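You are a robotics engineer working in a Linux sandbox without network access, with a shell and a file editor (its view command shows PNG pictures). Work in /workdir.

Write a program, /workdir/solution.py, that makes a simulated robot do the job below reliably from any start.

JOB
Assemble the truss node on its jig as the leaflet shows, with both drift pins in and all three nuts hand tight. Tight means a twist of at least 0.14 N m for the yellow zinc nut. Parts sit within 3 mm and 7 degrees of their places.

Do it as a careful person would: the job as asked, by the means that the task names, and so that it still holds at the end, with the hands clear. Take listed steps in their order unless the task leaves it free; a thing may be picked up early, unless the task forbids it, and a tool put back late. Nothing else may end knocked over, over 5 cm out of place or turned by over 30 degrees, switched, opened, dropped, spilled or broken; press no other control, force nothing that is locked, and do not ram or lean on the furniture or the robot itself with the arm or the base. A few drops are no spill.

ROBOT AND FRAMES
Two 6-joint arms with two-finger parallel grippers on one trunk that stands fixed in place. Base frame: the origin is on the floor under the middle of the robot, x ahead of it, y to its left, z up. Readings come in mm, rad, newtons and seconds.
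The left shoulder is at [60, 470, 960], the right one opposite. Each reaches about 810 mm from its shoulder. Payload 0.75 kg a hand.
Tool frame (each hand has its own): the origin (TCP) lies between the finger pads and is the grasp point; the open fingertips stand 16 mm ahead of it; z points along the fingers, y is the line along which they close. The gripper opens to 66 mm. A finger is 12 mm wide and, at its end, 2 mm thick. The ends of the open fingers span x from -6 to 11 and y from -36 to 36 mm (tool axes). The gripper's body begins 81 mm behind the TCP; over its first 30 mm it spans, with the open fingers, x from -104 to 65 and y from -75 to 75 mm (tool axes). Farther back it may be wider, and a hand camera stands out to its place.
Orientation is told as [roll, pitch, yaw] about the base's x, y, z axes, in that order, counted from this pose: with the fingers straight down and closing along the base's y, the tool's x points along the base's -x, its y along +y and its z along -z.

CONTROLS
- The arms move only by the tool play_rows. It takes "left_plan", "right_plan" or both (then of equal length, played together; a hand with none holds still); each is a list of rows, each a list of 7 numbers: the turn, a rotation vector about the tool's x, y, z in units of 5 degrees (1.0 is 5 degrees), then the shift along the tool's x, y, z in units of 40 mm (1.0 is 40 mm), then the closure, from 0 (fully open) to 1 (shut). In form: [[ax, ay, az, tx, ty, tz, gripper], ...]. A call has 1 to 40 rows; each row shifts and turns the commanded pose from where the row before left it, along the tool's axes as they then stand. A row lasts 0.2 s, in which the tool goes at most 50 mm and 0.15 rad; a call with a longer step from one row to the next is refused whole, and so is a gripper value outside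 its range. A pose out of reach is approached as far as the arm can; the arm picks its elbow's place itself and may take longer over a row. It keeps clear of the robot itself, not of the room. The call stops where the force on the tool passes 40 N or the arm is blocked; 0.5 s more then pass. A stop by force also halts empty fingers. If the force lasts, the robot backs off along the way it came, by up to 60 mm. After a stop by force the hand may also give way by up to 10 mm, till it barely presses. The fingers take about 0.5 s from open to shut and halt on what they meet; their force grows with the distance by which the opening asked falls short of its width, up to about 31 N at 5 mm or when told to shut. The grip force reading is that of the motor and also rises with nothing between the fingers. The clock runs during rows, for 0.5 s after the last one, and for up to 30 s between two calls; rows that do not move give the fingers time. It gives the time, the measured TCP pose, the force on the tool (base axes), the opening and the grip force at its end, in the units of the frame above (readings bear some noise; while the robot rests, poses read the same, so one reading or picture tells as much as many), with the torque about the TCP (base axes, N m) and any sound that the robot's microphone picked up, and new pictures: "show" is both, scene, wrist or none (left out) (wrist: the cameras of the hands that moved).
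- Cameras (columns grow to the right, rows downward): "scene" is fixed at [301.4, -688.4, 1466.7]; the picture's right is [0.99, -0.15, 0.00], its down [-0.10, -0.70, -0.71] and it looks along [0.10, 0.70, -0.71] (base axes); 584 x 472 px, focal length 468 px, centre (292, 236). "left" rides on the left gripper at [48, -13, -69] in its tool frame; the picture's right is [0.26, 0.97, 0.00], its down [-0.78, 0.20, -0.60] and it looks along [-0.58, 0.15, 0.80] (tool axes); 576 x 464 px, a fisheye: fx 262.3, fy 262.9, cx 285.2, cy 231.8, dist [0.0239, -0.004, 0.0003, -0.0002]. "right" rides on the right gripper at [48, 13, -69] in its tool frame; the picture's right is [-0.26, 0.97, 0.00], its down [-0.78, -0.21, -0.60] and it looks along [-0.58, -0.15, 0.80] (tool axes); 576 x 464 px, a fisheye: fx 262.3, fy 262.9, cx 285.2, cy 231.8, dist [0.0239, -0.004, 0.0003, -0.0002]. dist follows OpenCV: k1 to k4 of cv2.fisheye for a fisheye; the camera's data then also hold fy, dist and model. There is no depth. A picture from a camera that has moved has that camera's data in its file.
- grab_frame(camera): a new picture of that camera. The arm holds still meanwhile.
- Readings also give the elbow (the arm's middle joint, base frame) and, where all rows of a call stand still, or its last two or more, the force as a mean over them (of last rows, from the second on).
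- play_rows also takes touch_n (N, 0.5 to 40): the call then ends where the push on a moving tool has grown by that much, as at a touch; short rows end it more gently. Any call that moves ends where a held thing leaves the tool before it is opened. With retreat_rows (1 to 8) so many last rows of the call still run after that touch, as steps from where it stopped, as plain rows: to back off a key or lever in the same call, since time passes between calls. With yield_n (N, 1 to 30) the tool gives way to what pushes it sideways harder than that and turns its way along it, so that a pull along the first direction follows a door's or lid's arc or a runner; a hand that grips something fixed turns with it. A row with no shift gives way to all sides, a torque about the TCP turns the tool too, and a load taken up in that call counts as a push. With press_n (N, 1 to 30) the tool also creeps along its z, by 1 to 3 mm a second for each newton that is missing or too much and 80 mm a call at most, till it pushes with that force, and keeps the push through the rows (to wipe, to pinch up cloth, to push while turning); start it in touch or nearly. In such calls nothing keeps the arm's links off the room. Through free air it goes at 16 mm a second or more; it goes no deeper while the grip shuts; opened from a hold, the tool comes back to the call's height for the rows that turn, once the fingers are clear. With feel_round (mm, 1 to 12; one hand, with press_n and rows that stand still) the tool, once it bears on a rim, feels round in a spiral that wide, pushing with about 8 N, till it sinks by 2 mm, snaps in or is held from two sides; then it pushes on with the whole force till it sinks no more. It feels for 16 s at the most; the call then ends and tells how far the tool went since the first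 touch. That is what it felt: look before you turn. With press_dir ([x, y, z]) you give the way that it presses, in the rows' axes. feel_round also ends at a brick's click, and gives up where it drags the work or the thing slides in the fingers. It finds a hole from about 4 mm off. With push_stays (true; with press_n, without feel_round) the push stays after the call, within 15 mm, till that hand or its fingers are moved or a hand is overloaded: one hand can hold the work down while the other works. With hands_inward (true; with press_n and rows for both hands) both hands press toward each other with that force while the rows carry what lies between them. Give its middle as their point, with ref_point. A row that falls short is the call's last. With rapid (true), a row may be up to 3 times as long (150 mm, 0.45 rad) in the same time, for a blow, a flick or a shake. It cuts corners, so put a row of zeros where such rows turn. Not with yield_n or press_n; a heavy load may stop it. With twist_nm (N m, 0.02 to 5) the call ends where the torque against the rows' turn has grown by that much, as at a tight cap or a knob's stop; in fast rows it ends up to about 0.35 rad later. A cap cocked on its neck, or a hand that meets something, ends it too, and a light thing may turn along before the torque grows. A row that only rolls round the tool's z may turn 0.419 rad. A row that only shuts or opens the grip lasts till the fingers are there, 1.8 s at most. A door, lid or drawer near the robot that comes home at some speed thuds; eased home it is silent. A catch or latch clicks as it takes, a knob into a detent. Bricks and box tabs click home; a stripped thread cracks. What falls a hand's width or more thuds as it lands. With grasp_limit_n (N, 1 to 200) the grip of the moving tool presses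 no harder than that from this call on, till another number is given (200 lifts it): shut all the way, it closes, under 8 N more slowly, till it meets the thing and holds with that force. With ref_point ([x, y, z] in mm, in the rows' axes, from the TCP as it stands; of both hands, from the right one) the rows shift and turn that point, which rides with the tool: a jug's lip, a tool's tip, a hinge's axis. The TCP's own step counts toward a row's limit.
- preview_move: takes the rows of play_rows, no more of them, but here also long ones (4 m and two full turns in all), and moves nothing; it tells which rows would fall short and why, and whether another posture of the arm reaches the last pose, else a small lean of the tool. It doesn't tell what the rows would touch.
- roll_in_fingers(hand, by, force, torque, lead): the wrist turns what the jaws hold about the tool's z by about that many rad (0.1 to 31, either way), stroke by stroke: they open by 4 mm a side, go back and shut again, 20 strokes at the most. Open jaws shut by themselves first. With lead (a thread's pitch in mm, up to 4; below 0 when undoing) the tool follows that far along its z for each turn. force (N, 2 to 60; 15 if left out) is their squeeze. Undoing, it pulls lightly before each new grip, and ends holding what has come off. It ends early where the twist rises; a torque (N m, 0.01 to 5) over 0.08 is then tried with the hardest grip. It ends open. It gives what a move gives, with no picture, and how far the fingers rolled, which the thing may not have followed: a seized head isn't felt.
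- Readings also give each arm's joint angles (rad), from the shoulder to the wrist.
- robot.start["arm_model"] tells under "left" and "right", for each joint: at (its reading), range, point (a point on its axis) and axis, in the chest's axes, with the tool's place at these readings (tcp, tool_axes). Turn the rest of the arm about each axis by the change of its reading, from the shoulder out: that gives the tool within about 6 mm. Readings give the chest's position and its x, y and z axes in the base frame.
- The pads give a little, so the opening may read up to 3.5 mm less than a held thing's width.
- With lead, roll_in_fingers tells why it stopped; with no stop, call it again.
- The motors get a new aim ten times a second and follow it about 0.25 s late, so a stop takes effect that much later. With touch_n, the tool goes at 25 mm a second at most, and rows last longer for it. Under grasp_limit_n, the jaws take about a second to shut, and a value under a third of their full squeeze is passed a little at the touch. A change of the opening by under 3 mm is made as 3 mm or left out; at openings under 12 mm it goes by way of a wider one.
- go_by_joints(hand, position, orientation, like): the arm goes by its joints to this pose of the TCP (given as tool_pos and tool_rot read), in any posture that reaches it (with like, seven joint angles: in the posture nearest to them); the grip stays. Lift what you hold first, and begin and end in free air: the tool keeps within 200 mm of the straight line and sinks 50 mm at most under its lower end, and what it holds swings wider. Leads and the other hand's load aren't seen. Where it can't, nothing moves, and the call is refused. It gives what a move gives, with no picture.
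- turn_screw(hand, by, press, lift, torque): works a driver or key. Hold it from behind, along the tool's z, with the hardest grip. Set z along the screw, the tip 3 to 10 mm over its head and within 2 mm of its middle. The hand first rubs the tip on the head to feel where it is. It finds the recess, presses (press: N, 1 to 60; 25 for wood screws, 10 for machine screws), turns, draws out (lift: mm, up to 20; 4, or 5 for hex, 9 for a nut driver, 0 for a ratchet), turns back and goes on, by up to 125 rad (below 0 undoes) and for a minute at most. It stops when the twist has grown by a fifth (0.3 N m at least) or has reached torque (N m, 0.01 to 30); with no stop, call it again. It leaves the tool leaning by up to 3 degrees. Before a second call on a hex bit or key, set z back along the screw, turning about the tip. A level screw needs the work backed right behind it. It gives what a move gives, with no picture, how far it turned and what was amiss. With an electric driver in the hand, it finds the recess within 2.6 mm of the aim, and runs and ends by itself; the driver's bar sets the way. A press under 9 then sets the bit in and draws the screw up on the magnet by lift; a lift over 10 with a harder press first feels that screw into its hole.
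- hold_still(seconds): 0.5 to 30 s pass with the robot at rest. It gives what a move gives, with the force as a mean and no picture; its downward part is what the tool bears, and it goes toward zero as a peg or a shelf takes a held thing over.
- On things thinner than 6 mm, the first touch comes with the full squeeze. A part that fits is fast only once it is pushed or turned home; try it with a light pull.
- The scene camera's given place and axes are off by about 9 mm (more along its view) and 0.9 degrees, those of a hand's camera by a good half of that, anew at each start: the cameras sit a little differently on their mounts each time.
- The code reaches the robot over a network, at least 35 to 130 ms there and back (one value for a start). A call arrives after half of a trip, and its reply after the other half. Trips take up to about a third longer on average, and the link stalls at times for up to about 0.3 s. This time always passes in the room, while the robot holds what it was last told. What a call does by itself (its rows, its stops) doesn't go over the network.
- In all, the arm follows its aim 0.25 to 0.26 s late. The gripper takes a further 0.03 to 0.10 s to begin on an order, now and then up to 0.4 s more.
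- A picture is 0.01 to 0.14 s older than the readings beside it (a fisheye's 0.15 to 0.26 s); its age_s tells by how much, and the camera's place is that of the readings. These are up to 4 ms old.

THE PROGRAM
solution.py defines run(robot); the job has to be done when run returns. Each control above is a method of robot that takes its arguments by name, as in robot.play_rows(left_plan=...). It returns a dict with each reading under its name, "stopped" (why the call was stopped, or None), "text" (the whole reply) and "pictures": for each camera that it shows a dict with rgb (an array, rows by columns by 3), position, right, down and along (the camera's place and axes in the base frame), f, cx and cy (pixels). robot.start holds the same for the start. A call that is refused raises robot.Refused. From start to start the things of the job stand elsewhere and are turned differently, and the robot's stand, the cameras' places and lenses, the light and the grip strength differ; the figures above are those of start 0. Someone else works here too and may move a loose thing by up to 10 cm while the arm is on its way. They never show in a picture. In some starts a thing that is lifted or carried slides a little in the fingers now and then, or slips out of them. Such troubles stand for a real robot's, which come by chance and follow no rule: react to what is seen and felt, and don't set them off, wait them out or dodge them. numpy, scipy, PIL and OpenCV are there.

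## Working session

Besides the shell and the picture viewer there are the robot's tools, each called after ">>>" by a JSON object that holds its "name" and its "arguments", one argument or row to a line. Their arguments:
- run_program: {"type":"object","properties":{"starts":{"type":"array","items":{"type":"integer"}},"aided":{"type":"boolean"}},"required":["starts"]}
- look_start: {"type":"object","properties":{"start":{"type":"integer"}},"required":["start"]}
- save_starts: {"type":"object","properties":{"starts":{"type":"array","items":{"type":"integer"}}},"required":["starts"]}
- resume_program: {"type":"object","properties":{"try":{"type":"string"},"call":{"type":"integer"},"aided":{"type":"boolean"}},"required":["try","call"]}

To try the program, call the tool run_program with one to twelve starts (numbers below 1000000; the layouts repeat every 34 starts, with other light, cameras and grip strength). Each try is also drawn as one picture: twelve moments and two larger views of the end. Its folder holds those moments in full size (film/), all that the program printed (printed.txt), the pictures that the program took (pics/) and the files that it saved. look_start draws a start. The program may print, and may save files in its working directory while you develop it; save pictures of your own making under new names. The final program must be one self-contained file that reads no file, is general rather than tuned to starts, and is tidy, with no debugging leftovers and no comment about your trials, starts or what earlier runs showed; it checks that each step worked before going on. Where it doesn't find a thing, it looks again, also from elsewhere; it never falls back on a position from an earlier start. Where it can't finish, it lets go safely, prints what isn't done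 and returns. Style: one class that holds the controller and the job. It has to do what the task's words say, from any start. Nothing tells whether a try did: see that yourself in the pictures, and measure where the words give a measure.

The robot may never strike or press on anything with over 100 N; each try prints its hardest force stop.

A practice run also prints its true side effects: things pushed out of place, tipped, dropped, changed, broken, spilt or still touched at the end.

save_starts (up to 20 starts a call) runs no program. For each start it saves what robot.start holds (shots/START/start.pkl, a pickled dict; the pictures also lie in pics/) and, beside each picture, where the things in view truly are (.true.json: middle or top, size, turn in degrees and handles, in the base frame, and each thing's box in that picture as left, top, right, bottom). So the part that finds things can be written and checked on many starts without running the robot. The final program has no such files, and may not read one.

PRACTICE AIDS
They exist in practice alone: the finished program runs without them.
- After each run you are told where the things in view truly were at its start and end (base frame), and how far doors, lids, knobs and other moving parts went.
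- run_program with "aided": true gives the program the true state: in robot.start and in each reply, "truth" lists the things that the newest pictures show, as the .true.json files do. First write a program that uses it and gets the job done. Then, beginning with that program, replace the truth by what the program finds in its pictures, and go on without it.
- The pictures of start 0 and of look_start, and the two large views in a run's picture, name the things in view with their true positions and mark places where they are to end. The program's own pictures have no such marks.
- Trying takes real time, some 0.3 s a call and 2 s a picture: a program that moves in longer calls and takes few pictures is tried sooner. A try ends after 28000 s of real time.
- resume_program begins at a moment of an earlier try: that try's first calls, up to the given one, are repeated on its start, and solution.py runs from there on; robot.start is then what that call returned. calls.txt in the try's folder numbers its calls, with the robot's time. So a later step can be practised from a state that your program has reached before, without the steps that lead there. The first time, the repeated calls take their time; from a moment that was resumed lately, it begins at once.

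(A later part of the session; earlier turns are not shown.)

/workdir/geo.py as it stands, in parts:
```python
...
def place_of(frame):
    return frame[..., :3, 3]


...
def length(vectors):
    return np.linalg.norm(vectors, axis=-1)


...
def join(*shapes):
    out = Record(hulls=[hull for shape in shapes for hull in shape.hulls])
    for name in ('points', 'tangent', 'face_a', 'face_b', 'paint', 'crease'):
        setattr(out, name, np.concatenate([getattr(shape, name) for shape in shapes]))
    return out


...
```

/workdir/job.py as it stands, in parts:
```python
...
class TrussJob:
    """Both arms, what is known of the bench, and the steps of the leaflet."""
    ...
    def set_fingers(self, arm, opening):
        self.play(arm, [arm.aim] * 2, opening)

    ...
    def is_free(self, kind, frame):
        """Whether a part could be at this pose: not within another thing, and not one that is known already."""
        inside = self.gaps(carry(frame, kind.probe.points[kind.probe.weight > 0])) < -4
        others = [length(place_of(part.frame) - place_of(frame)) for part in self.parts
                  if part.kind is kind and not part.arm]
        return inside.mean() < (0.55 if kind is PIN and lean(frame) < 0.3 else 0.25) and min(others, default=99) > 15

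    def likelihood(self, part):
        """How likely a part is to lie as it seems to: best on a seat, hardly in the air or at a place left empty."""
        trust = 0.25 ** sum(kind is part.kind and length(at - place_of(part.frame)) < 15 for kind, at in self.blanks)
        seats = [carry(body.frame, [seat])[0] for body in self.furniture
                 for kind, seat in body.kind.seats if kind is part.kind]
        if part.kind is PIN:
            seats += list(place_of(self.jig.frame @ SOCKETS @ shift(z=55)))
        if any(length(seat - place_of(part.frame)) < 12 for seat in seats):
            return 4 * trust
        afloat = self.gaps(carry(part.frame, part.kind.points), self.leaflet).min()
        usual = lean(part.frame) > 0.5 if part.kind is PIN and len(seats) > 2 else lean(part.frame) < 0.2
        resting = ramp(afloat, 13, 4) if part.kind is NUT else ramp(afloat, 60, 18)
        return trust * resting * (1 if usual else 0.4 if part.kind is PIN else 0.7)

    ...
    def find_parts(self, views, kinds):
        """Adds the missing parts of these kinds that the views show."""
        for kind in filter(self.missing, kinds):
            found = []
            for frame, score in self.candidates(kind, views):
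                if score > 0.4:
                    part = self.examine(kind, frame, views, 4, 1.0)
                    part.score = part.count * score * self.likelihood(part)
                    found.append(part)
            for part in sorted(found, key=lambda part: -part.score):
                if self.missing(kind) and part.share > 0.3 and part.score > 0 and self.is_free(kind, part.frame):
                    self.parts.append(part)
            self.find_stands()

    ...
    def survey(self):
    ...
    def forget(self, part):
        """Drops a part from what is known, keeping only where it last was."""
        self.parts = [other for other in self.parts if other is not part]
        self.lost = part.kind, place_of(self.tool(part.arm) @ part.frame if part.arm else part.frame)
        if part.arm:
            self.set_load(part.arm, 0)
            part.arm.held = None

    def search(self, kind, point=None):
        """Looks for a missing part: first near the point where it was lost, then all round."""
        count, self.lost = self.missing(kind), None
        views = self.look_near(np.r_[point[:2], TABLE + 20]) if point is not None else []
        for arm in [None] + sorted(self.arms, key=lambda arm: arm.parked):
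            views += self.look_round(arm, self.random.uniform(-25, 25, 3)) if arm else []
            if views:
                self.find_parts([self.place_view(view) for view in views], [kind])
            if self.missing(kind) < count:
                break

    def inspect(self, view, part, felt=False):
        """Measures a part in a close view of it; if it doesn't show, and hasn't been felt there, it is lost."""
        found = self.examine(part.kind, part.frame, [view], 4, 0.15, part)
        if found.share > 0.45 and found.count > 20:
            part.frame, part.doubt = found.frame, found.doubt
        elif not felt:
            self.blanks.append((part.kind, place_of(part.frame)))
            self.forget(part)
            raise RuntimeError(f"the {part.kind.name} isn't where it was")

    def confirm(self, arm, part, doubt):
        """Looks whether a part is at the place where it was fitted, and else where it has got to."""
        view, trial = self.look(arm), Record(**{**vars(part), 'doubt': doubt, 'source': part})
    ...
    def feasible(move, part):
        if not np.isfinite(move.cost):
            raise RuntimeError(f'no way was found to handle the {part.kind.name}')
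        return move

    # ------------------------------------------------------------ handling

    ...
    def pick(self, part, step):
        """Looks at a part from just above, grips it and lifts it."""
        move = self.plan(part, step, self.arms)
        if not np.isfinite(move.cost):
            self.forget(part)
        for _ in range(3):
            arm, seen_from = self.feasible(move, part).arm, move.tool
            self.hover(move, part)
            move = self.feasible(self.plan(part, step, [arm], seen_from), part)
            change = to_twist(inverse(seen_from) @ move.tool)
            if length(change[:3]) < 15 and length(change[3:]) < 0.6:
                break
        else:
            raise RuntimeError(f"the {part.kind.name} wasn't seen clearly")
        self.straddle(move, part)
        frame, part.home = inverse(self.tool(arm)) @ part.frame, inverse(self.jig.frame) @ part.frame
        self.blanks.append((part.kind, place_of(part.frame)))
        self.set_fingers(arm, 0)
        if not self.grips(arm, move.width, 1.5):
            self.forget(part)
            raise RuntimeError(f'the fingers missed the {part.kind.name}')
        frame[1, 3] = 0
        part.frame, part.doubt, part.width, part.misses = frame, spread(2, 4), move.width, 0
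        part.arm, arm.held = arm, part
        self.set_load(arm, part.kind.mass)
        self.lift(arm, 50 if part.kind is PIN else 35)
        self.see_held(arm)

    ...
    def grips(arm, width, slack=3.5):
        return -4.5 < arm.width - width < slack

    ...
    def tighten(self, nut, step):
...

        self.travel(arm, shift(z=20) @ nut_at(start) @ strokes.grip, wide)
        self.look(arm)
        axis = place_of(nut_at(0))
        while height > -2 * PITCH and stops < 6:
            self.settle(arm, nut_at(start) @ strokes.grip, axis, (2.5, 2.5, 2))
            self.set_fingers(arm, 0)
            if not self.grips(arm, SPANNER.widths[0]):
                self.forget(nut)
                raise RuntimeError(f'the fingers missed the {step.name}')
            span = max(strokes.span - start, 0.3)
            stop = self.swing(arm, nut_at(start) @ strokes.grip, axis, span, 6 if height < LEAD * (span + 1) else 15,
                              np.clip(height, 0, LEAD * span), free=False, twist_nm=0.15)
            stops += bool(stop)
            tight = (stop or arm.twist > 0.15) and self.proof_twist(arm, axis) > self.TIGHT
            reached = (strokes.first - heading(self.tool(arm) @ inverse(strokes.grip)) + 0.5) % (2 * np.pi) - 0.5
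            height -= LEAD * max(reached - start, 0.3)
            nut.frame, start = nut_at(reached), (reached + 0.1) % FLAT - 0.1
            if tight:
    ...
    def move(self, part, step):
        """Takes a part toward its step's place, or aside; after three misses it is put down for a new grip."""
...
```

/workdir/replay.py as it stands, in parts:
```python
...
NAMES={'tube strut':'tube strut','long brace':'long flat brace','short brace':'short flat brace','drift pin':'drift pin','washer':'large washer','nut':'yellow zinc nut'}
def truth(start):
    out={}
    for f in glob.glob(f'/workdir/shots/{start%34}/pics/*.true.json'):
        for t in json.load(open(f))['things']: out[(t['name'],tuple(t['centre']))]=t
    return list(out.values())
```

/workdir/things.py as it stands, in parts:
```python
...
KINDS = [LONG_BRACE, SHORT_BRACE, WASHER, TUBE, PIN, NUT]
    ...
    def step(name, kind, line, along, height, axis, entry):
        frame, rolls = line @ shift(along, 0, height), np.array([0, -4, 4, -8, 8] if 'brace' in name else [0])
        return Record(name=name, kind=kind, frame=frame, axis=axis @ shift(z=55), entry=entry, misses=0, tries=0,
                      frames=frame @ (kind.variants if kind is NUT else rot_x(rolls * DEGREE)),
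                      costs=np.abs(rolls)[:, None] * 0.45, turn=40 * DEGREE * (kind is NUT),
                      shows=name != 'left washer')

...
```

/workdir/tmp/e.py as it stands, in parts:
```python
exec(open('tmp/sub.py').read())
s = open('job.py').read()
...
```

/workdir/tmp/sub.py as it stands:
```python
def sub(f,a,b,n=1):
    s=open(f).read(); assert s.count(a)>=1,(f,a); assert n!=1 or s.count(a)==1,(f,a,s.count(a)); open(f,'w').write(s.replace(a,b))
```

View /workdir/tmp/o.png

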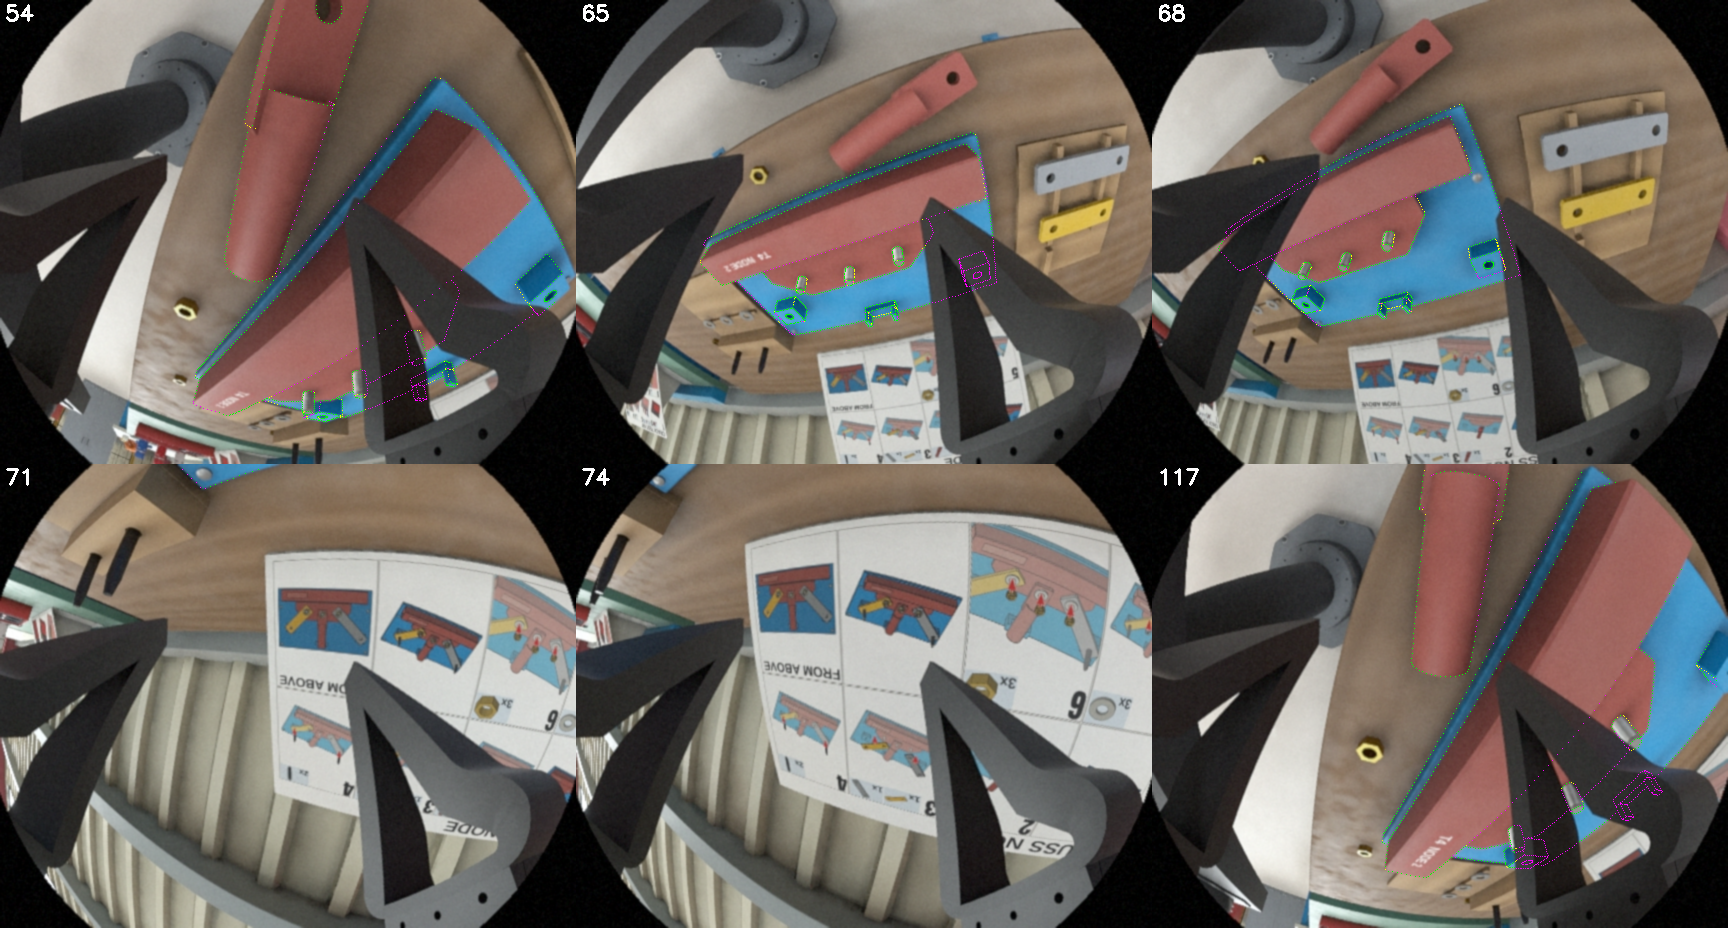

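```bash
cd /workdir && python - <<'E'
exec(open('tmp/sub.py').read())
sub('job.py', '''            self.blanks.append((part.kind, place_of(part.frame)))
            self.forget(part)
            raise RuntimeError(f"the {part.kind.name} isn't where it was")
''', '''            self.write_off(part, f"the {part.kind.name} isn't where it was")
''')
sub('job.py', '''    def search(self, kind, point=None):
''', '''    def write_off(self, part, mishap):
        """Reports that a part isn't to be had where it seemed to lie; later searches trust that place less."""
        self.blanks.append((part.kind, place_of(part.frame)))
        self.forget(part)
        raise RuntimeError(mishap)

    def search(self, kind, point=None):
''')
sub('job.py', '''        self.blanks.append((part.kind, place_of(part.frame)))
        self.set_fingers(arm, 0)
        if not self.grips(arm, move.width, 1.5):
            self.forget(part)
            raise RuntimeError(f'the fingers missed the {part.kind.name}')
''', '''        self.set_fingers(arm, 0)
        if not self.grips(arm, move.width, 1.5):
            self.write_off(part, f'the fingers missed the {part.kind.name}')
        if self.likelihood(part) > 1:  # it leaves a seat empty
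            self.blanks.append((part.kind, place_of(part.frame)))
''')
sub('job.py', '''        if not np.isfinite(move.cost):
            self.forget(part)
        for _ in range(3):
            arm, seen_from = self.feasible(move, part).arm, move.tool
''', '''        if not np.isfinite(move.cost):
            self.write_off(part, f'no grip was found on the {part.kind.name}')
        for _ in range(3):
            arm, seen_from = move.arm, move.tool
''')
sub('job.py', '''                self.forget(nut)
                raise RuntimeError(f'the fingers missed the {step.name}')
''', '''                self.write_off(nut, f'the fingers missed the {step.name}')
''')
E
cat tmp/s2.py; python show.py 046_start275 0 700 -q | grep -v "jig v" | grep -B12 -A14 mishap | cut -c1-200 | sed -n 28,100p
```

```text
"""offline survey test: s2.py run..."""
from replay import *
def survey(run):
    log=load(run); calls=[e for e in log if e['name']!='note']
    class R:
        start=calls[0]['o']
        def grab_frame(s,camera): return s.o
    r=R(); j=TrussJob(r); views=[]
    for i,e in enumerate(calls):
        if e['name']=='grab_frame' and len(views)<8:
            j.take_readings(calls[i-1]['o']); r.o=full(e['o']); views.append(j.snap(j.arms[e['k']['camera']=='right']))
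    assert j.find_jig(views)
    views=[j.place_view(v) for v in views]
    frame,score=j.find_upright(LEAFLET,views,(560,-300,-0.5),(850,300,0.5))
    if score>1: j.leaflet=Record(kind=LEAFLET,frame=frame); j.furniture.append(j.leaflet)
    j.find_parts(views,KINDS); return j,views
if __name__=='__main__':
  for run in sys.argv[1:]:
    t0=time.time(); j,views=survey(run); T=truth(int(run.split('start')[1])%34)
    def err(p):
        tt=np.array([t['centre'] for t in T if t['name']==NAMES[p.kind.name]]).reshape(-1,3); return length(tt-place_of(p.frame)).min(initial=999)
    bad=['%s%.0f/%.2f/%.0f°%s'%(p.kind.name,p.score,p.share,lean(p.frame)/DEGREE,place_of(p.frame).round()) for p in j.parts if err(p)>20]
    print(run,'%.0fs'%(time.time()-t0),len(j.furniture),'missing',[k.name for k in KINDS if j.missing(k)],'false',bad,'weakest %.0f'%min(p.score for p in j.parts if err(p)<=20),flush=True)
   plan nut held False right cost 3.81 -> None [  0.  -90.   56.9] toolz [-0.07 -0.06 -1.  ] took 2.1
   inspect nut v395 share 0.74 n 66 change [-0.62 -0.19  0.36] at [ 293.56 -307.67  745.91] onjig [ -69.24 -390.95    5.67] yaw 49.0 lean 0.0
   plan nut held False right cost 4.05 -> None [  0.  -90.   56.9] toolz [-0.06 -0.07 -1.  ] took 1.3
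   held nut v403 share 0.42 n 27 change [0.04 0.43 0.58] [ 1.17 -2.37 -0.78] w 18.2
   plan nut held True right cost 3.25 -> None [ -0.  -90.   56.9] toolz [0. 0. 1.] took 0.3
   held nut v406 share 0.20 n 13 change [0.03 0.04 0.06] [ 0.21 -0.33  0.08] w 18.2
== left nut call 412 index 412
   plan nut held False left cost 0.71 -> left nut [67.18 67.18 52.  ] toolz [-0. -0. -1.] took 0.2
   plan nut held False right cost 4.00 -> None [  0.  -50.   56.9] toolz [-0.04  0.08 -1.  ] took 1.7
   plan nut held False left cost 0.71 -> left nut [67.18 67.18 52.  ] toolz [-0. -0. -1.] took 0.2
   inspect nut v417 share 0.00 n 0 change [0. 0. 0.] at [359.77  -6.   796.94] onjig [ -0.  -90.   56.9] yaw -0.0 lean 0.0
   mishap {}
== left nut call 417 index 417
   parts [('long brace', [472.0, 198.0, 780.0], np.float32(0.82)), ('short brace', [463.0, -18.0, 781.0], np.float32(0.86)), ('washer', [427.0, 18.0, 786.0], np.float32(0.71)), ('washer', [425.0, 152.
   plan nut held False right cost 3.95 -> None [  0.  -90.   56.9] toolz [-0. -0. -1.] took 2.0
   plan nut held False left cost 0.61 -> left nut [67.18 67.18 52.  ] toolz [ 0.  0. -1.] took 0.2
   plan nut held False left cost 0.61 -> left nut [67.18 67.18 52.  ] toolz [ 0.  0. -1.] took 0.2
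   inspect nut v426 share 0.78 n 70 change [-0.06  0.56  0.03] at [355.02  93.85 797.91] onjig [-3.73  9.89 57.92] yaw 117.8 lean 0.1
   plan nut held False left cost 0.67 -> left nut [67.18 67.18 52.  ] toolz [ 0. -0. -1.] took 0.2
   held nut v432 share 0.26 n 18 change [ 0.37 -0.46  0.42] [-1.21 -3.06  0.27] w 18.2
   plan nut held True left cost 0.17 -> left nut [67.18 67.18 52.  ] toolz [-0. -0.  1.] took 0.0
   held nut v435 share 0.21 n 14 change [-0.08  0.04  0.27] [ 0.02 -0.01  0.07] w 18.2
   held nut v437 share 0.18 n 12 change [-0.03 -0.   -0.04] [0.05 0.23 0.06] w 18.2
   enter {'ok': True, 'misses': 0}
   inspect nut v452 share 0.42 n 37 change [-0.05 -0.   -0.07] at [425.34 151.82 801.86] onjig [67.13 67.17 61.93] yaw 125.3 lean 0.4
== left nut call 452 index 452
   strokes {'arm': 'left', 'cost': np.float64(0.84), 'tilt': 0, 'span': 240}
503 play_rows swing/follow/follow/play 34 t 1143.9 left [423.8, 142.5, 807.9] w 18.2 F [1.6, -1.1, 3.0] stopped in row 26 (left hand): the torque grew by the amount asked; the commanded pose is now th
   proof {'twist': np.float64(0.5), 'width': 18.2}
   inspect nut v513 share 0.72 n 56 change [ 0.05  0.07 -0.78] at [425.43 151.88 791.14] onjig [67.22 67.24 51.22] yaw -136.1 lean 0.1
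== right nut call 513 index 513
   plan nut held False right cost 1.19 -> right nut [ 67.18 -67.18  52.  ] toolz [-0.12  0.23 -0.97] took 0.1
   inspect nut v518 share 0.31 n 28 change [0. 0. 0.] at [ 296.28 -257.5   744.1 ] onjig [ -65.96 -340.79    3.88] yaw 115.8 lean 0.0
   mishap {}
== right nut call 519 index 519
   parts [('long brace', [472.0, 198.0, 780.0], np.float32(0.82)), ('short brace', [463.0, -18.0, 781.0], np.float32(0.86)), ('washer', [427.0, 18.0, 786.0], np.float32(0.71)), ('washer', [425.0, 152.
   plan nut held False right cost 1.84 -> right nut [ 67.18 -67.18  52.  ] toolz [-0.1  -0.18 -0.98] took 0.1
   inspect nut v528 share 1.00 n 69 change [-0.5  -0.18  1.49] at [ 295.66 -256.59  744.84] onjig [ -66.59 -339.89    4.65] yaw -117.8 lean 9.6
   plan nut held False right cost 1.78 -> right nut [ 67.18 -67.18  52.  ] toolz [-0.07 -0.17 -0.98] took 0.1
   held nut v534 share 0.29 n 20 change [-0.7   0.32 -0.99] [ 0.47  6.19 -0.41] w 18.2
   plan nut held True right cost 1.13 -> right nut [ 67.18 -67.18  52.  ] toolz [ 0. -0.  1.] took 0.0
   held nut v537 share 0.22 n 15 change [-0.39  0.02  0.24] [0.19 0.87 0.28] w 18.2
   held nut v539 share 0.27 n 19 change [ 0.13  0.   -0.08] [ 0.05 -0.23  0.1 ] w 18.2
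   enter {'ok': True, 'misses': 0}
   inspect nut v552 share 0.46 n 36 change [-0.09 -0.08  0.01] at [426.64  17.39 801.97] onjig [ 67.08 -67.26  62.01] yaw -4.3 lean 0.4
== right nut call 552 index 552
   strokes {'arm': 'left', 'cost': np.float64(1.56), 'tilt': 0, 'span': 240}
600 play_rows swing/follow/follow/play 40 t 1417.7 left [427.6, 12.5, 809.9] w 18.2 F [-3.2, 3.6, -0.7] stopped in row 5 (left hand): the torque grew by the amount asked; the commanded pose is now the
```

```bash
cd /workdir && sed -i 's/trust = 0.25 \*\* sum/trust = 0.4 ** sum/' job.py && cat > tmp/s3.py <<'E'
"""margins between true and false candidates, with and without the share as a weight"""
import sys; sys.path.append('tmp')
from s2 import *
rec=[]
old=TrussJob.likelihood
def lk(s,part):
    v=old(s,part); rec.append((part,v)); return v
TrussJob.likelihood=lk
for run in sys.argv[1:]:
    rec.clear(); j,views=survey(run); T=truth(int(run.split('start')[1])%34); out=[]
    for kind in KINDS:
        tt=np.array([t['centre'] for t in T if t['name']==NAMES[kind.name]]).reshape(-1,3)
        ps=[p for p,v in rec if p.kind is kind and p.share>0.3 and p.score>0]
        others=[q for q in j.parts if q.kind is kind]; keep=j.parts; j.parts=[q for q in keep if q.kind is not kind]
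        ps=[p for p in ps if j.is_free(kind,p.frame)]; j.parts=keep
        for power in (0,1):
            real=[max([p.score*p.share**power for p in ps if length(t-place_of(p.frame))<15],default=0) for t in tt]
            false=max([p.score*p.share**power for p in ps if length(tt-place_of(p.frame)).min(initial=999)>(60 if kind.half[0]>50 else 25)],default=1e-3)
            out.append(min(min([r for r in real if r],default=0)/false,99))
    print(run,' | '.join('%.1f %.1f'%tuple(out[k:k+2]) for k in range(0,12,2)),flush=True)
E
R=$(ls runs | grep -E '^(042|043|046)_'); (python tmp/s3.py $(echo "$R" | awk 'NR%2') > tmp/a.txt & python tmp/s3.py $(echo "$R" | awk 'NR%2==0') > tmp/b.txt; wait); sort tmp/a.txt tmp/b.txt
```

```text
042_start182 99.0 99.0 | 99.0 99.0 | 17.0 19.0 | 99.0 99.0 | 26.9 25.6 | 99.0 99.0
042_start183 6.2 16.1 | 99.0 99.0 | 13.2 33.0 | 99.0 99.0 | 3.6 7.4 | 99.0 99.0
042_start184 99.0 99.0 | 99.0 99.0 | 99.0 99.0 | 99.0 99.0 | 5.6 13.7 | 99.0 99.0
042_start185 99.0 99.0 | 99.0 99.0 | 99.0 99.0 | 99.0 99.0 | 11.0 20.3 | 99.0 99.0
042_start186 99.0 99.0 | 99.0 99.0 | 99.0 99.0 | 99.0 99.0 | 12.4 17.4 | 99.0 99.0
042_start187 99.0 99.0 | 99.0 99.0 | 99.0 99.0 | 99.0 99.0 | 19.6 23.9 | 99.0 99.0
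042_start188 3.2 6.0 | 99.0 99.0 | 9.2 9.6 | 99.0 99.0 | 31.1 32.3 | 99.0 99.0
042_start189 3.1 6.2 | 99.0 99.0 | 26.3 29.9 | 99.0 99.0 | 29.7 58.7 | 24.7 29.9
042_start190 25.5 54.7 | 99.0 99.0 | 17.2 20.9 | 99.0 99.0 | 14.2 17.8 | 8.7 7.2
042_start191 8.2 18.7 | 99.0 99.0 | 99.0 99.0 | 99.0 99.0 | 9.3 14.5 | 99.0 99.0
042_start192 99.0 99.0 | 99.0 99.0 | 3.2 5.4 | 99.0 99.0 | 35.8 38.4 | 99.0 99.0
042_start193 99.0 99.0 | 99.0 99.0 | 99.0 99.0 | 99.0 99.0 | 36.2 39.5 | 99.0 99.0
043_start194 99.0 99.0 | 99.0 99.0 | 99.0 99.0 | 99.0 99.0 | 3.2 6.2 | 99.0 99.0
043_start195 99.0 99.0 | 99.0 99.0 | 99.0 99.0 | 99.0 99.0 | 13.0 19.6 | 99.0 99.0
043_start196 99.0 99.0 | 99.0 99.0 | 8.4 10.4 | 99.0 99.0 | 11.8 14.1 | 1.3 1.5
043_start200 7.2 20.4 | 99.0 99.0 | 99.0 99.0 | 99.0 99.0 | 4.1 6.1 | 99.0 99.0
043_start202 99.0 99.0 | 99.0 99.0 | 99.0 99.0 | 99.0 99.0 | 99.0 99.0 | 99.0 99.0
043_start203 67.0 65.8 | 99.0 99.0 | 3.0 2.8 | 99.0 99.0 | 3.3 3.4 | 99.0 99.0
043_start213 6.6 11.2 | 99.0 99.0 | 12.5 12.7 | 99.0 99.0 | 16.8 29.2 | 99.0 99.0
043_start219 99.0 99.0 | 99.0 99.0 | 99.0 99.0 | 99.0 99.0 | 11.0 21.8 | 99.0 99.0
043_start231 25.1 35.1 | 99.0 99.0 | 99.0 99.0 | 99.0 99.0 | 15.6 15.3 | 99.0 99.0
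043_start232 99.0 99.0 | 99.0 99.0 | 8.5 9.3 | 99.0 99.0 | 4.7 8.0 | 99.0 99.0
043_start267 99.0 99.0 | 99.0 99.0 | 99.0 99.0 | 8.7 20.2 | 28.4 40.0 | 99.0 99.0
043_start269 99.0 99.0 | 99.0 99.0 | 72.2 99.0 | 99.0 99.0 | 15.9 22.6 | 99.0 99.0
046_start272 5.3 11.3 | 99.0 99.0 | 6.5 7.2 | 99.0 99.0 | 29.7 28.7 | 99.0 99.0
046_start273 99.0 99.0 | 99.0 99.0 | 23.8 39.3 | 99.0 99.0 | 3.1 4.2 | 10.7 17.5
046_start274 24.9 61.2 | 99.0 99.0 | 99.0 99.0 | 99.0 99.0 | 17.9 15.5 | 99.0 99.0
046_start275 34.3 59.6 | 99.0 99.0 | 99.0 99.0 | 99.0 99.0 | 34.0 49.4 | 99.0 99.0
046_start276 11.0 26.5 | 99.0 99.0 | 7.7 10.1 | 28.3 52.8 | 6.6 9.7 | 99.0 99.0
046_start277 99.0 99.0 | 99.0 99.0 | 59.9 99.0 | 99.0 99.0 | 20.4 20.1 | 99.0 99.0
046_start278 99.0 99.0 | 99.0 99.0 | 6.6 7.7 | 99.0 99.0 | 34.4 48.2 | 99.0 99.0
046_start279 99.0 99.0 | 99.0 99.0 | 99.0 99.0 | 99.0 99.0 | 14.5 21.1 | 99.0 99.0
046_start280 99.0 99.0 | 99.0 99.0 | 99.0 99.0 | 15.1 27.0 | 30.0 31.9 | 99.0 99.0
046_start281 6.3 10.1 | 99.0 99.0 | 99.0 99.0 | 99.0 99.0 | 4.8 10.2 | 99.0 99.0
046_start282 99.0 99.0 | 99.0 99.0 | 38.9 52.7 | 99.0 99.0 | 18.8 19.0 | 24.7 49.7
046_start283 99.0 99.0 | 99.0 99.0 | 12.4 15.5 | 99.0 99.0 | 5.1 8.1 | 99.0 99.0
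```

```bash
cd /workdir && sed -i 's/part.score = part.count \* score \* self.likelihood(part)/part.score = part.count * part.share * score * self.likelihood(part)/' job.py && for r in 046_start280 046_start274; do n=$(python show.py $r 0 900 -q | grep "passed its limit" | head -1 | cut -d' ' -f1); echo $r $n; python show.py $r $((n-12)) $((n+4)) -v | cut -c1-170; done
```

```text
046_start280 448
436 play_rows move/pick/set_fingers/play 2 t 859.7 right [309.5, -312.1, 770.9] w 18.3 F [-3.7, -2.3, 2.8] 
437 play_rows go/follow/follow/play 7 t 861.7 right [308.9, -313.0, 805.3] w 18.3 F [1.6, 0.5, -3.3] 
   go lift miss [-0.97 -0.67 -0.34] turn [ 0.14  0.18 -0.24] z 801.7
   jig v438 share 0.96 n 20 change [-0.44 -1.11  0.68] [0.12 0.03 0.2 ]
   held nut v438 share 0.79 n 48 change [ 0.59  0.29 -0.97] [0.18 0.3  1.64] w 18.3
   plan nut held True right cost 1.53 -> left nut [67.18 67.18 52.  ] toolz [ 0. -0.  1.] took 0.0
439 go_by_joints place/travel/set_aim/jump 0 t 862.7 right [309.4, -312.8, 806.7] w 18.3 F [4.4, 2.0, -3.3] 
440 play_rows travel/follow/follow/play 29 t 869.1 right [375.5, 133.5, 829.5] w 18.3 F [-0.2, 1.6, 1.9] 
   jig v441 share 0.73 n 192 change [ 1.34 -1.13 -0.77] [ 0.05  0.09 -0.07]
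   held nut v441 share 0.73 n 45 change [-0.12  0.03  0.04] [0.33 1.16 0.3 ] w 18.3
442 play_rows go/follow/follow/play 5 t 871.0 right [378.3, 133.2, 818.0] w 18.3 F [-6.3, -9.2, 1.2] 
   go place miss [-0.32  0.94  0.5 ] turn [ 0.24 -0.03 -0.17] z 826.1
   jig v443 share 0.69 n 191 change [-0.24  0.24 -0.02] [-0.01 -0.02  0.02]
   held nut v443 share 0.88 n 44 change [ 0.05 -0.01  0.12] [ 0.21 -0.61  0.24] w 18.3
444 go_by_joints go/follow/follow/jump 0 t 872.0 right [378.3, 134.0, 812.1] w 18.3 F [8.0, 11.9, -3.8] 
   go settle miss [0.28 1.3  4.56] turn [0.06 0.19 0.04] z 816.2
445 play_rows go/follow/follow/play 4 t 873.5 right [378.0, 131.3, 816.5] w 18.3 F [5.6, 8.9, -3.5] 
   go settle miss [-0.03 -1.34 -1.18] turn [-0.1  -0.15 -0.34] z 826.2
446 go_by_joints go/follow/follow/jump 0 t 874.4 right [378.0, 133.6, 809.0] w 18.3 F [-1.7, -2.2, 1.5] 
   go settle miss [0.24 0.94 1.52] turn [-0.14  0.46 -0.22] z 816.2
447 play_rows go/follow/follow/play 5 t 876.0 right [379.6, 132.5, 821.2] w 18.3 F [1.6, 2.6, -3.7] 
   go settle miss [ 1.62 -0.1   3.64] turn [-0.44  0.17  0.01] z 826.2
448 go_by_joints go/follow/follow/jump 0 t 877.2 right [377.9, 131.4, 805.2] w 18.0 F [-2.3, -1.1, -7.0] stopped (right hand): the force on the tool passed its limit at 4
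   mishap {}
449 play_rows go/follow/follow/play 7 t 879.2 right [381.5, 135.9, 860.7] w 18.0 F [1.8, 2.4, -3.5] 
   go lift miss [ 2.75  4.59 21.33] turn [-0.64  1.62 -1.16] z 848.7
== left nut call 449 index 449
   plan nut held True right cost 2.73 -> left nut [67.18 67.18 52.  ] toolz [ 0. -0.  1.] took 0.0
450 go_by_joints place/travel/set_aim/jump 0 t 880.1 right [381.6, 135.7, 861.6] w 18.0 F [7.2, 10.4, -0.5] 
451 play_rows travel/follow/follow/play 5 t 881.7 right [379.2, 132.0, 829.4] w 18.0 F [-4.5, -7.0, 0.9] 
   jig v452 share 0.73 n 190 change [-0.01 -0.06  0.15] [0.01 0.03 0.01]
   held nut v452 share 0.77 n 46 change [0.51 0.09 0.83] [0.35 3.14 0.22] w 18.0
046_start274 489
477 play_rows attempt/tighten/set_fingers/play 2 t 1022.2 left [485.7, 45.9, 802.9] w 20.4 F [-9.0, 12.1, 2.6] 
478 play_rows swing/follow/follow/play 40 t 1030.5 left [493.7, 49.2, 812.5] w 0.0 F [0.9, -0.6, -0.4] stopped in row 19 (left hand): the held thing left the tool; the co
479 go_by_joints follow/play/set_aim/jump 0 t 1031.3 left [494.0, 49.4, 812.6] w 0.0 F [3.5, -3.3, -1.0] 
480 play_rows swing/follow/follow/play 4 t 1032.7 left [493.7, 47.9, 814.0] w 0.0 F [4.9, -4.5, -2.1] 
481 play_rows swing/follow/follow/play 4 t 1034.1 left [494.4, 48.1, 813.6] w 0.0 F [2.9, -4.2, -3.1] 
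482 play_rows swing/follow/follow/play 4 t 1035.4 left [495.2, 46.9, 814.6] w 0.0 F [6.2, -5.7, -3.1] 
483 play_rows swing/follow/follow/play 4 t 1036.8 left [493.8, 47.5, 815.7] w 0.0 F [6.4, -7.0, -2.8] 
484 play_rows go/follow/follow/play 3 t 1038.0 left [493.7, 47.5, 815.9] w 0.0 F [5.8, -6.4, -2.7] 
   go proof_twist miss [-0.15  0.04  0.23] turn [ 0.01 -0.02  0.  ] z 819.1
   proof {'twist': np.float64(-0.02), 'width': 0.0}
485 play_rows attempt/tighten/set_fingers/play 2 t 1039.2 left [493.7, 47.6, 816.2] w 33.0 F [5.4, -4.4, -2.3] 
486 go_by_joints attempt/tighten/set_aim/jump 0 t 1039.9 left [493.8, 47.2, 816.2] w 33.0 F [3.0, -1.9, -2.2] 
487 play_rows swing/follow/follow/play 16 t 1043.7 left [485.7, 46.0, 802.3] w 33.0 F [-5.9, 8.7, 2.3] 
488 play_rows attempt/tighten/set_fingers/play 2 t 1044.9 left [485.6, 46.1, 802.1] w 20.2 F [-0.8, -0.1, 4.6] 
489 play_rows swing/follow/follow/play 40 t 1055.6 left [486.2, 54.4, 806.6] w 17.6 F [-5.4, 5.3, 6.1] stopped in row 33 (left hand): the force on the tool passed its lim
490 go_by_joints follow/play/set_aim/jump 0 t 1056.4 left [486.0, 54.4, 806.6] w 17.6 F [-2.3, 2.5, 0.5] 
491 play_rows swing/follow/follow/play 4 t 1057.7 left [486.0, 54.4, 807.4] w 17.6 F [-6.4, 5.4, 1.4] 
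492 play_rows swing/follow/follow/play 4 t 1059.1 left [486.0, 54.3, 807.9] w 17.4 F [-8.7, 7.8, 4.3] 
493 play_rows swing/follow/follow/play 4 t 1060.5 left [486.1, 54.2, 808.6] w 17.6 F [-6.5, 5.8, 6.3] 
```

```bash
cd /workdir && python show.py 046_start274 440 530 -v | grep -v "^   go \|jig v" | cut -c1-190 | grep -v "set_aim"
```

```text
440 play_rows attempt/tighten/set_fingers/play 2 t 879.9 left [485.5, 46.3, 806.1] w 18.2 F [-5.6, 9.1, 0.2] 
441 play_rows swing/follow/follow/play 28 t 889.3 left [494.0, 41.9, 820.8] w 18.2 F [-7.8, 4.8, 0.7] 
442 play_rows attempt/tighten/set_fingers/play 2 t 890.4 left [494.6, 41.7, 821.6] w 33.0 F [-7.0, 4.9, 1.1] 
444 play_rows swing/follow/follow/play 28 t 897.4 left [486.2, 45.5, 806.0] w 33.0 F [-6.7, 8.5, 0.4] 
445 play_rows attempt/tighten/set_fingers/play 2 t 898.5 left [485.6, 46.3, 805.7] w 18.2 F [-7.0, 10.3, 1.2] 
446 play_rows swing/follow/follow/play 28 t 907.5 left [494.0, 41.8, 820.7] w 18.2 F [-6.6, 4.5, 1.2] 
447 play_rows attempt/tighten/set_fingers/play 2 t 908.7 left [494.3, 41.5, 821.2] w 33.0 F [-7.9, 5.0, 1.5] 
449 play_rows swing/follow/follow/play 28 t 915.7 left [487.2, 46.0, 805.2] w 33.0 F [-6.5, 8.4, 0.4] 
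450 play_rows attempt/tighten/set_fingers/play 2 t 916.8 left [486.9, 46.7, 804.7] w 18.2 F [1.7, -4.5, 8.0] 
451 play_rows swing/follow/follow/play 28 t 923.0 left [493.9, 40.4, 819.8] w 18.2 F [-6.2, 4.6, -2.0] 
452 play_rows attempt/tighten/set_fingers/play 2 t 924.0 left [492.8, 40.3, 820.4] w 33.0 F [-4.0, 1.7, 0.3] 
454 play_rows swing/follow/follow/play 28 t 931.0 left [486.0, 45.7, 805.1] w 33.0 F [-6.4, 9.6, 1.0] 
455 play_rows attempt/tighten/set_fingers/play 2 t 932.1 left [485.6, 46.0, 805.0] w 18.2 F [-8.3, 11.4, 2.0] 
456 play_rows swing/follow/follow/play 28 t 941.1 left [494.1, 42.1, 819.3] w 18.2 F [-8.3, 5.4, 1.3] 
457 play_rows attempt/tighten/set_fingers/play 2 t 942.1 left [494.4, 41.7, 820.3] w 33.0 F [-8.1, 5.1, 1.0] 
459 play_rows swing/follow/follow/play 28 t 949.0 left [485.6, 45.4, 802.7] w 33.0 F [-6.3, 9.5, 0.8] 
460 play_rows attempt/tighten/set_fingers/play 2 t 950.2 left [485.3, 45.8, 802.9] w 18.2 F [-8.0, 11.3, 2.4] 
461 play_rows swing/follow/follow/play 28 t 959.2 left [494.3, 42.2, 817.6] w 17.9 F [-8.8, 6.5, 0.5] 
462 play_rows attempt/tighten/set_fingers/play 2 t 960.4 left [494.0, 41.1, 818.6] w 33.0 F [-6.8, 4.8, 0.1] 
464 play_rows swing/follow/follow/play 28 t 967.3 left [486.9, 46.1, 803.3] w 33.0 F [-5.5, 7.6, 2.1] 
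465 play_rows attempt/tighten/set_fingers/play 2 t 968.5 left [486.6, 46.6, 803.3] w 18.2 F [-6.8, 9.9, 1.8] 
466 play_rows swing/follow/follow/play 40 t 983.6 left [492.7, 44.0, 811.6] w 18.2 F [-7.8, 6.7, 3.0] 
467 play_rows swing/follow/follow/play 13 t 986.7 left [493.6, 40.9, 818.2] w 18.2 F [-7.2, 4.8, 1.6] 
468 play_rows attempt/tighten/set_fingers/play 2 t 987.9 left [493.6, 40.9, 818.1] w 33.0 F [-6.2, 2.2, 1.2] 
470 play_rows swing/follow/follow/play 28 t 994.9 left [487.0, 46.0, 801.4] w 33.0 F [-5.5, 7.6, 0.2] 
471 play_rows attempt/tighten/set_fingers/play 2 t 996.0 left [487.2, 46.5, 802.1] w 18.2 F [-8.8, 12.0, 1.6] 
472 play_rows swing/follow/follow/play 40 t 1009.8 left [492.3, 44.9, 810.8] w 18.8 F [-6.6, 4.8, 1.2] 
473 play_rows swing/follow/follow/play 13 t 1013.0 left [494.3, 43.3, 817.7] w 20.4 F [-7.9, 5.1, -0.8] 
474 play_rows attempt/tighten/set_fingers/play 2 t 1014.1 left [493.2, 42.2, 817.8] w 33.6 F [-4.1, 2.1, 1.5] 
476 play_rows swing/follow/follow/play 28 t 1021.1 left [486.1, 45.5, 802.9] w 33.6 F [-6.4, 8.9, 1.6] 
477 play_rows attempt/tighten/set_fingers/play 2 t 1022.2 left [485.7, 45.9, 802.9] w 20.4 F [-9.0, 12.1, 2.6] 
478 play_rows swing/follow/follow/play 40 t 1030.5 left [493.7, 49.2, 812.5] w 0.0 F [0.9, -0.6, -0.4] stopped in row 19 (left hand): the held thing left the tool; the commanded pose is now 
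480 play_rows swing/follow/follow/play 4 t 1032.7 left [493.7, 47.9, 814.0] w 0.0 F [4.9, -4.5, -2.1] 
481 play_rows swing/follow/follow/play 4 t 1034.1 left [494.4, 48.1, 813.6] w 0.0 F [2.9, -4.2, -3.1] 
482 play_rows swing/follow/follow/play 4 t 1035.4 left [495.2, 46.9, 814.6] w 0.0 F [6.2, -5.7, -3.1] 
483 play_rows swing/follow/follow/play 4 t 1036.8 left [493.8, 47.5, 815.7] w 0.0 F [6.4, -7.0, -2.8] 
484 play_rows go/follow/follow/play 3 t 1038.0 left [493.7, 47.5, 815.9] w 0.0 F [5.8, -6.4, -2.7] 
   proof {'twist': np.float64(-0.02), 'width': 0.0}
485 play_rows attempt/tighten/set_fingers/play 2 t 1039.2 left [493.7, 47.6, 816.2] w 33.0 F [5.4, -4.4, -2.3] 
487 play_rows swing/follow/follow/play 16 t 1043.7 left [485.7, 46.0, 802.3] w 33.0 F [-5.9, 8.7, 2.3] 
488 play_rows attempt/tighten/set_fingers/play 2 t 1044.9 left [485.6, 46.1, 802.1] w 20.2 F [-0.8, -0.1, 4.6] 
489 play_rows swing/follow/follow/play 40 t 1055.6 left [486.2, 54.4, 806.6] w 17.6 F [-5.4, 5.3, 6.1] stopped in row 33 (left hand): the force on the tool passed its limit at 40 N (the read
491 play_rows swing/follow/follow/play 4 t 1057.7 left [486.0, 54.4, 807.4] w 17.6 F [-6.4, 5.4, 1.4] 
492 play_rows swing/follow/follow/play 4 t 1059.1 left [486.0, 54.3, 807.9] w 17.4 F [-8.7, 7.8, 4.3] 
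493 play_rows swing/follow/follow/play 4 t 1060.5 left [486.1, 54.2, 808.6] w 17.6 F [-6.5, 5.8, 6.3] 
494 play_rows swing/follow/follow/play 4 t 1061.8 left [486.4, 54.3, 809.1] w 17.6 F [-8.7, 7.4, 4.4] 
495 play_rows go/follow/follow/play 3 t 1063.0 left [486.3, 54.4, 809.1] w 17.6 F [-5.5, 4.1, 1.6] 
   proof {'twist': np.float64(0.11), 'width': 17.6}
496 play_rows attempt/tighten/set_fingers/play 2 t 1064.2 left [486.8, 53.9, 809.3] w 32.5 F [-1.3, 1.1, -0.5] 
498 play_rows swing/follow/follow/play 19 t 1069.3 left [488.6, 49.9, 802.5] w 32.5 F [-4.2, 6.7, 0.7] 
499 play_rows attempt/tighten/set_fingers/play 2 t 1070.5 left [488.9, 50.1, 802.6] w 18.2 F [-7.5, 8.6, 1.6] 
500 play_rows swing/follow/follow/play 40 t 1072.2 left [489.4, 51.2, 803.2] w 18.5 F [0.6, 2.2, -3.6] stopped in row 4 (left hand): the torque grew by the amount asked; the commanded pose i
502 play_rows swing/follow/follow/play 3 t 1074.2 left [489.7, 51.6, 803.4] w 18.5 F [6.6, -8.7, -6.7] 
503 play_rows swing/follow/follow/play 4 t 1075.6 left [489.6, 51.6, 803.5] w 18.8 F [8.0, -11.0, -3.9] 
504 play_rows swing/follow/follow/play 4 t 1077.0 left [489.6, 51.6, 803.9] w 19.0 F [6.4, -8.2, -3.5] 
505 play_rows swing/follow/follow/play 4 t 1078.4 left [489.8, 51.6, 804.2] w 19.3 F [7.6, -9.0, -4.4] 
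506 play_rows go/follow/follow/play 3 t 1079.6 left [489.7, 51.7, 804.2] w 19.3 F [6.2, -8.0, -6.0] 
   proof {'twist': np.float64(0.41), 'width': 19.3}
507 play_rows tighten/let_go/set_fingers/play 2 t 1080.7 left [489.5, 51.8, 804.7] w 29.4 F [4.3, -4.3, -3.7] 
508 play_rows go/follow/follow/play 8 t 1082.9 left [489.0, 50.5, 853.0] w 29.4 F [1.2, -1.5, -3.6] 
509 play_rows tighten/let_go/set_fingers/play 2 t 1084.3 left [488.6, 50.1, 853.9] w 66.1 F [2.6, -3.4, -2.9] 
   inspect nut v510 share 0.79 n 54 change [-0.06 -0.03 -0.36] at [492.02  27.65 791.98] onjig [74.94 -0.03 51.64] yaw -3.4 lean 0.1
== left nut call 510 index 510
   plan nut held False right cost 3.83 -> None [  0.  -30.   56.9] toolz [ 0.04  0.08 -1.  ] took 1.3
   plan nut held False right cost 4.91 -> None [ 0.  50.  56.9] toolz [ 0.41  0.29 -0.87] took 1.7
   plan nut held False right cost 3.83 -> None [  0.  -30.   56.9] toolz [ 0.04  0.08 -1.  ] took 1.3
512 play_rows travel/follow/follow/play 18 t 1093.8 left [315.2, 441.9, 947.7] w 66.1 F [3.9, -0.7, -0.8] 
514 play_rows travel/follow/follow/play 14 t 1098.0 right [338.5, -185.9, 801.2] w 66.1 F [-2.1, -3.6, 2.4] 
   inspect nut v515 share 0.83 n 74 change [ 0.06 -0.87  0.47] at [ 345.38 -187.52  747.  ] onjig [ -69.36 -216.68    6.56] yaw -179.5 lean 0.1
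   plan nut held False right cost 3.90 -> None [ -0.  -30.   56.9] toolz [ 0.04  0.08 -1.  ] took 0.9
516 play_rows go/follow/follow/play 6 t 1101.3 right [343.8, -187.0, 783.4] w 29.1 F [1.2, 1.0, 2.1] 
517 go_by_joints go/follow/follow/jump 0 t 1102.1 right [342.9, -186.5, 770.6] w 29.1 F [-1.3, -0.3, 1.3] 
518 play_rows go/follow/follow/play 7 t 1104.1 right [342.8, -187.1, 757.6] w 29.1 F [-0.7, -1.5, 2.9] 
519 play_rows move/pick/set_fingers/play 2 t 1105.3 right [343.6, -186.7, 757.7] w 18.2 F [-2.4, -2.6, 2.5] 
520 play_rows go/follow/follow/play 7 t 1107.2 right [345.6, -184.5, 795.2] w 18.2 F [1.5, 1.8, -3.3] 
   held nut v521 share 0.72 n 51 change [0.38 0.27 0.78] [ 0.87 -0.65  0.4 ] w 18.2
   plan nut held True right cost 3.38 -> None [  0.  -30.   56.9] toolz [0. 0. 1.] took 0.3
523 play_rows travel/follow/follow/play 16 t 1112.4 right [413.1, -0.9, 829.3] w 18.2 F [-5.7, -8.1, 0.0] 
   held nut v524 share 0.30 n 22 change [0.06 0.04 0.  ] [ 0.06 -0.34 -0.05] w 18.2
525 play_rows go/follow/follow/play 6 t 1114.6 right [413.5, 3.1, 816.4] w 18.2 F [0.0, -0.6, 2.2] 
526 play_rows go/follow/follow/play 6 t 1116.4 right [413.0, 2.0, 807.8] w 18.2 F [1.5, 1.2, 6.6] 
527 play_rows go/follow/follow/play 3 t 1117.6 right [413.2, 2.1, 807.8] w 18.2 F [3.9, 5.8, 7.1] 
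528 play_rows place/let_go/set_fingers/play 2 t 1118.8 right [412.4, 1.2, 805.4] w 29.1 F [-4.5, -6.6, 1.0] 
529 play_rows go/follow/follow/play 8 t 1120.9 right [414.3, 0.7, 853.5] w 29.1 F [1.4, 1.1, -2.7] 
530 play_rows place/let_go/set_fingers/play 2 t 1122.1 right [414.8, 0.3, 854.3] w 66.1 F [1.2, 3.1, -2.6] 
== left nut call 530 index 530
   plan nut held False left cost 0.81 -> left nut [67.18 67.18 52.  ] toolz [ 0.04 -0.08 -1.  ] took 0.2
   plan nut held False right cost 4.92 -> None [ 0.  50.  56.9] toolz [ 0.41  0.29 -0.87] took 1.2
   plan nut held False left cost 0.81 -> left nut [67.18 67.18 52.  ] toolz [ 0.04 -0.08 -1.  ] took 0.1
```

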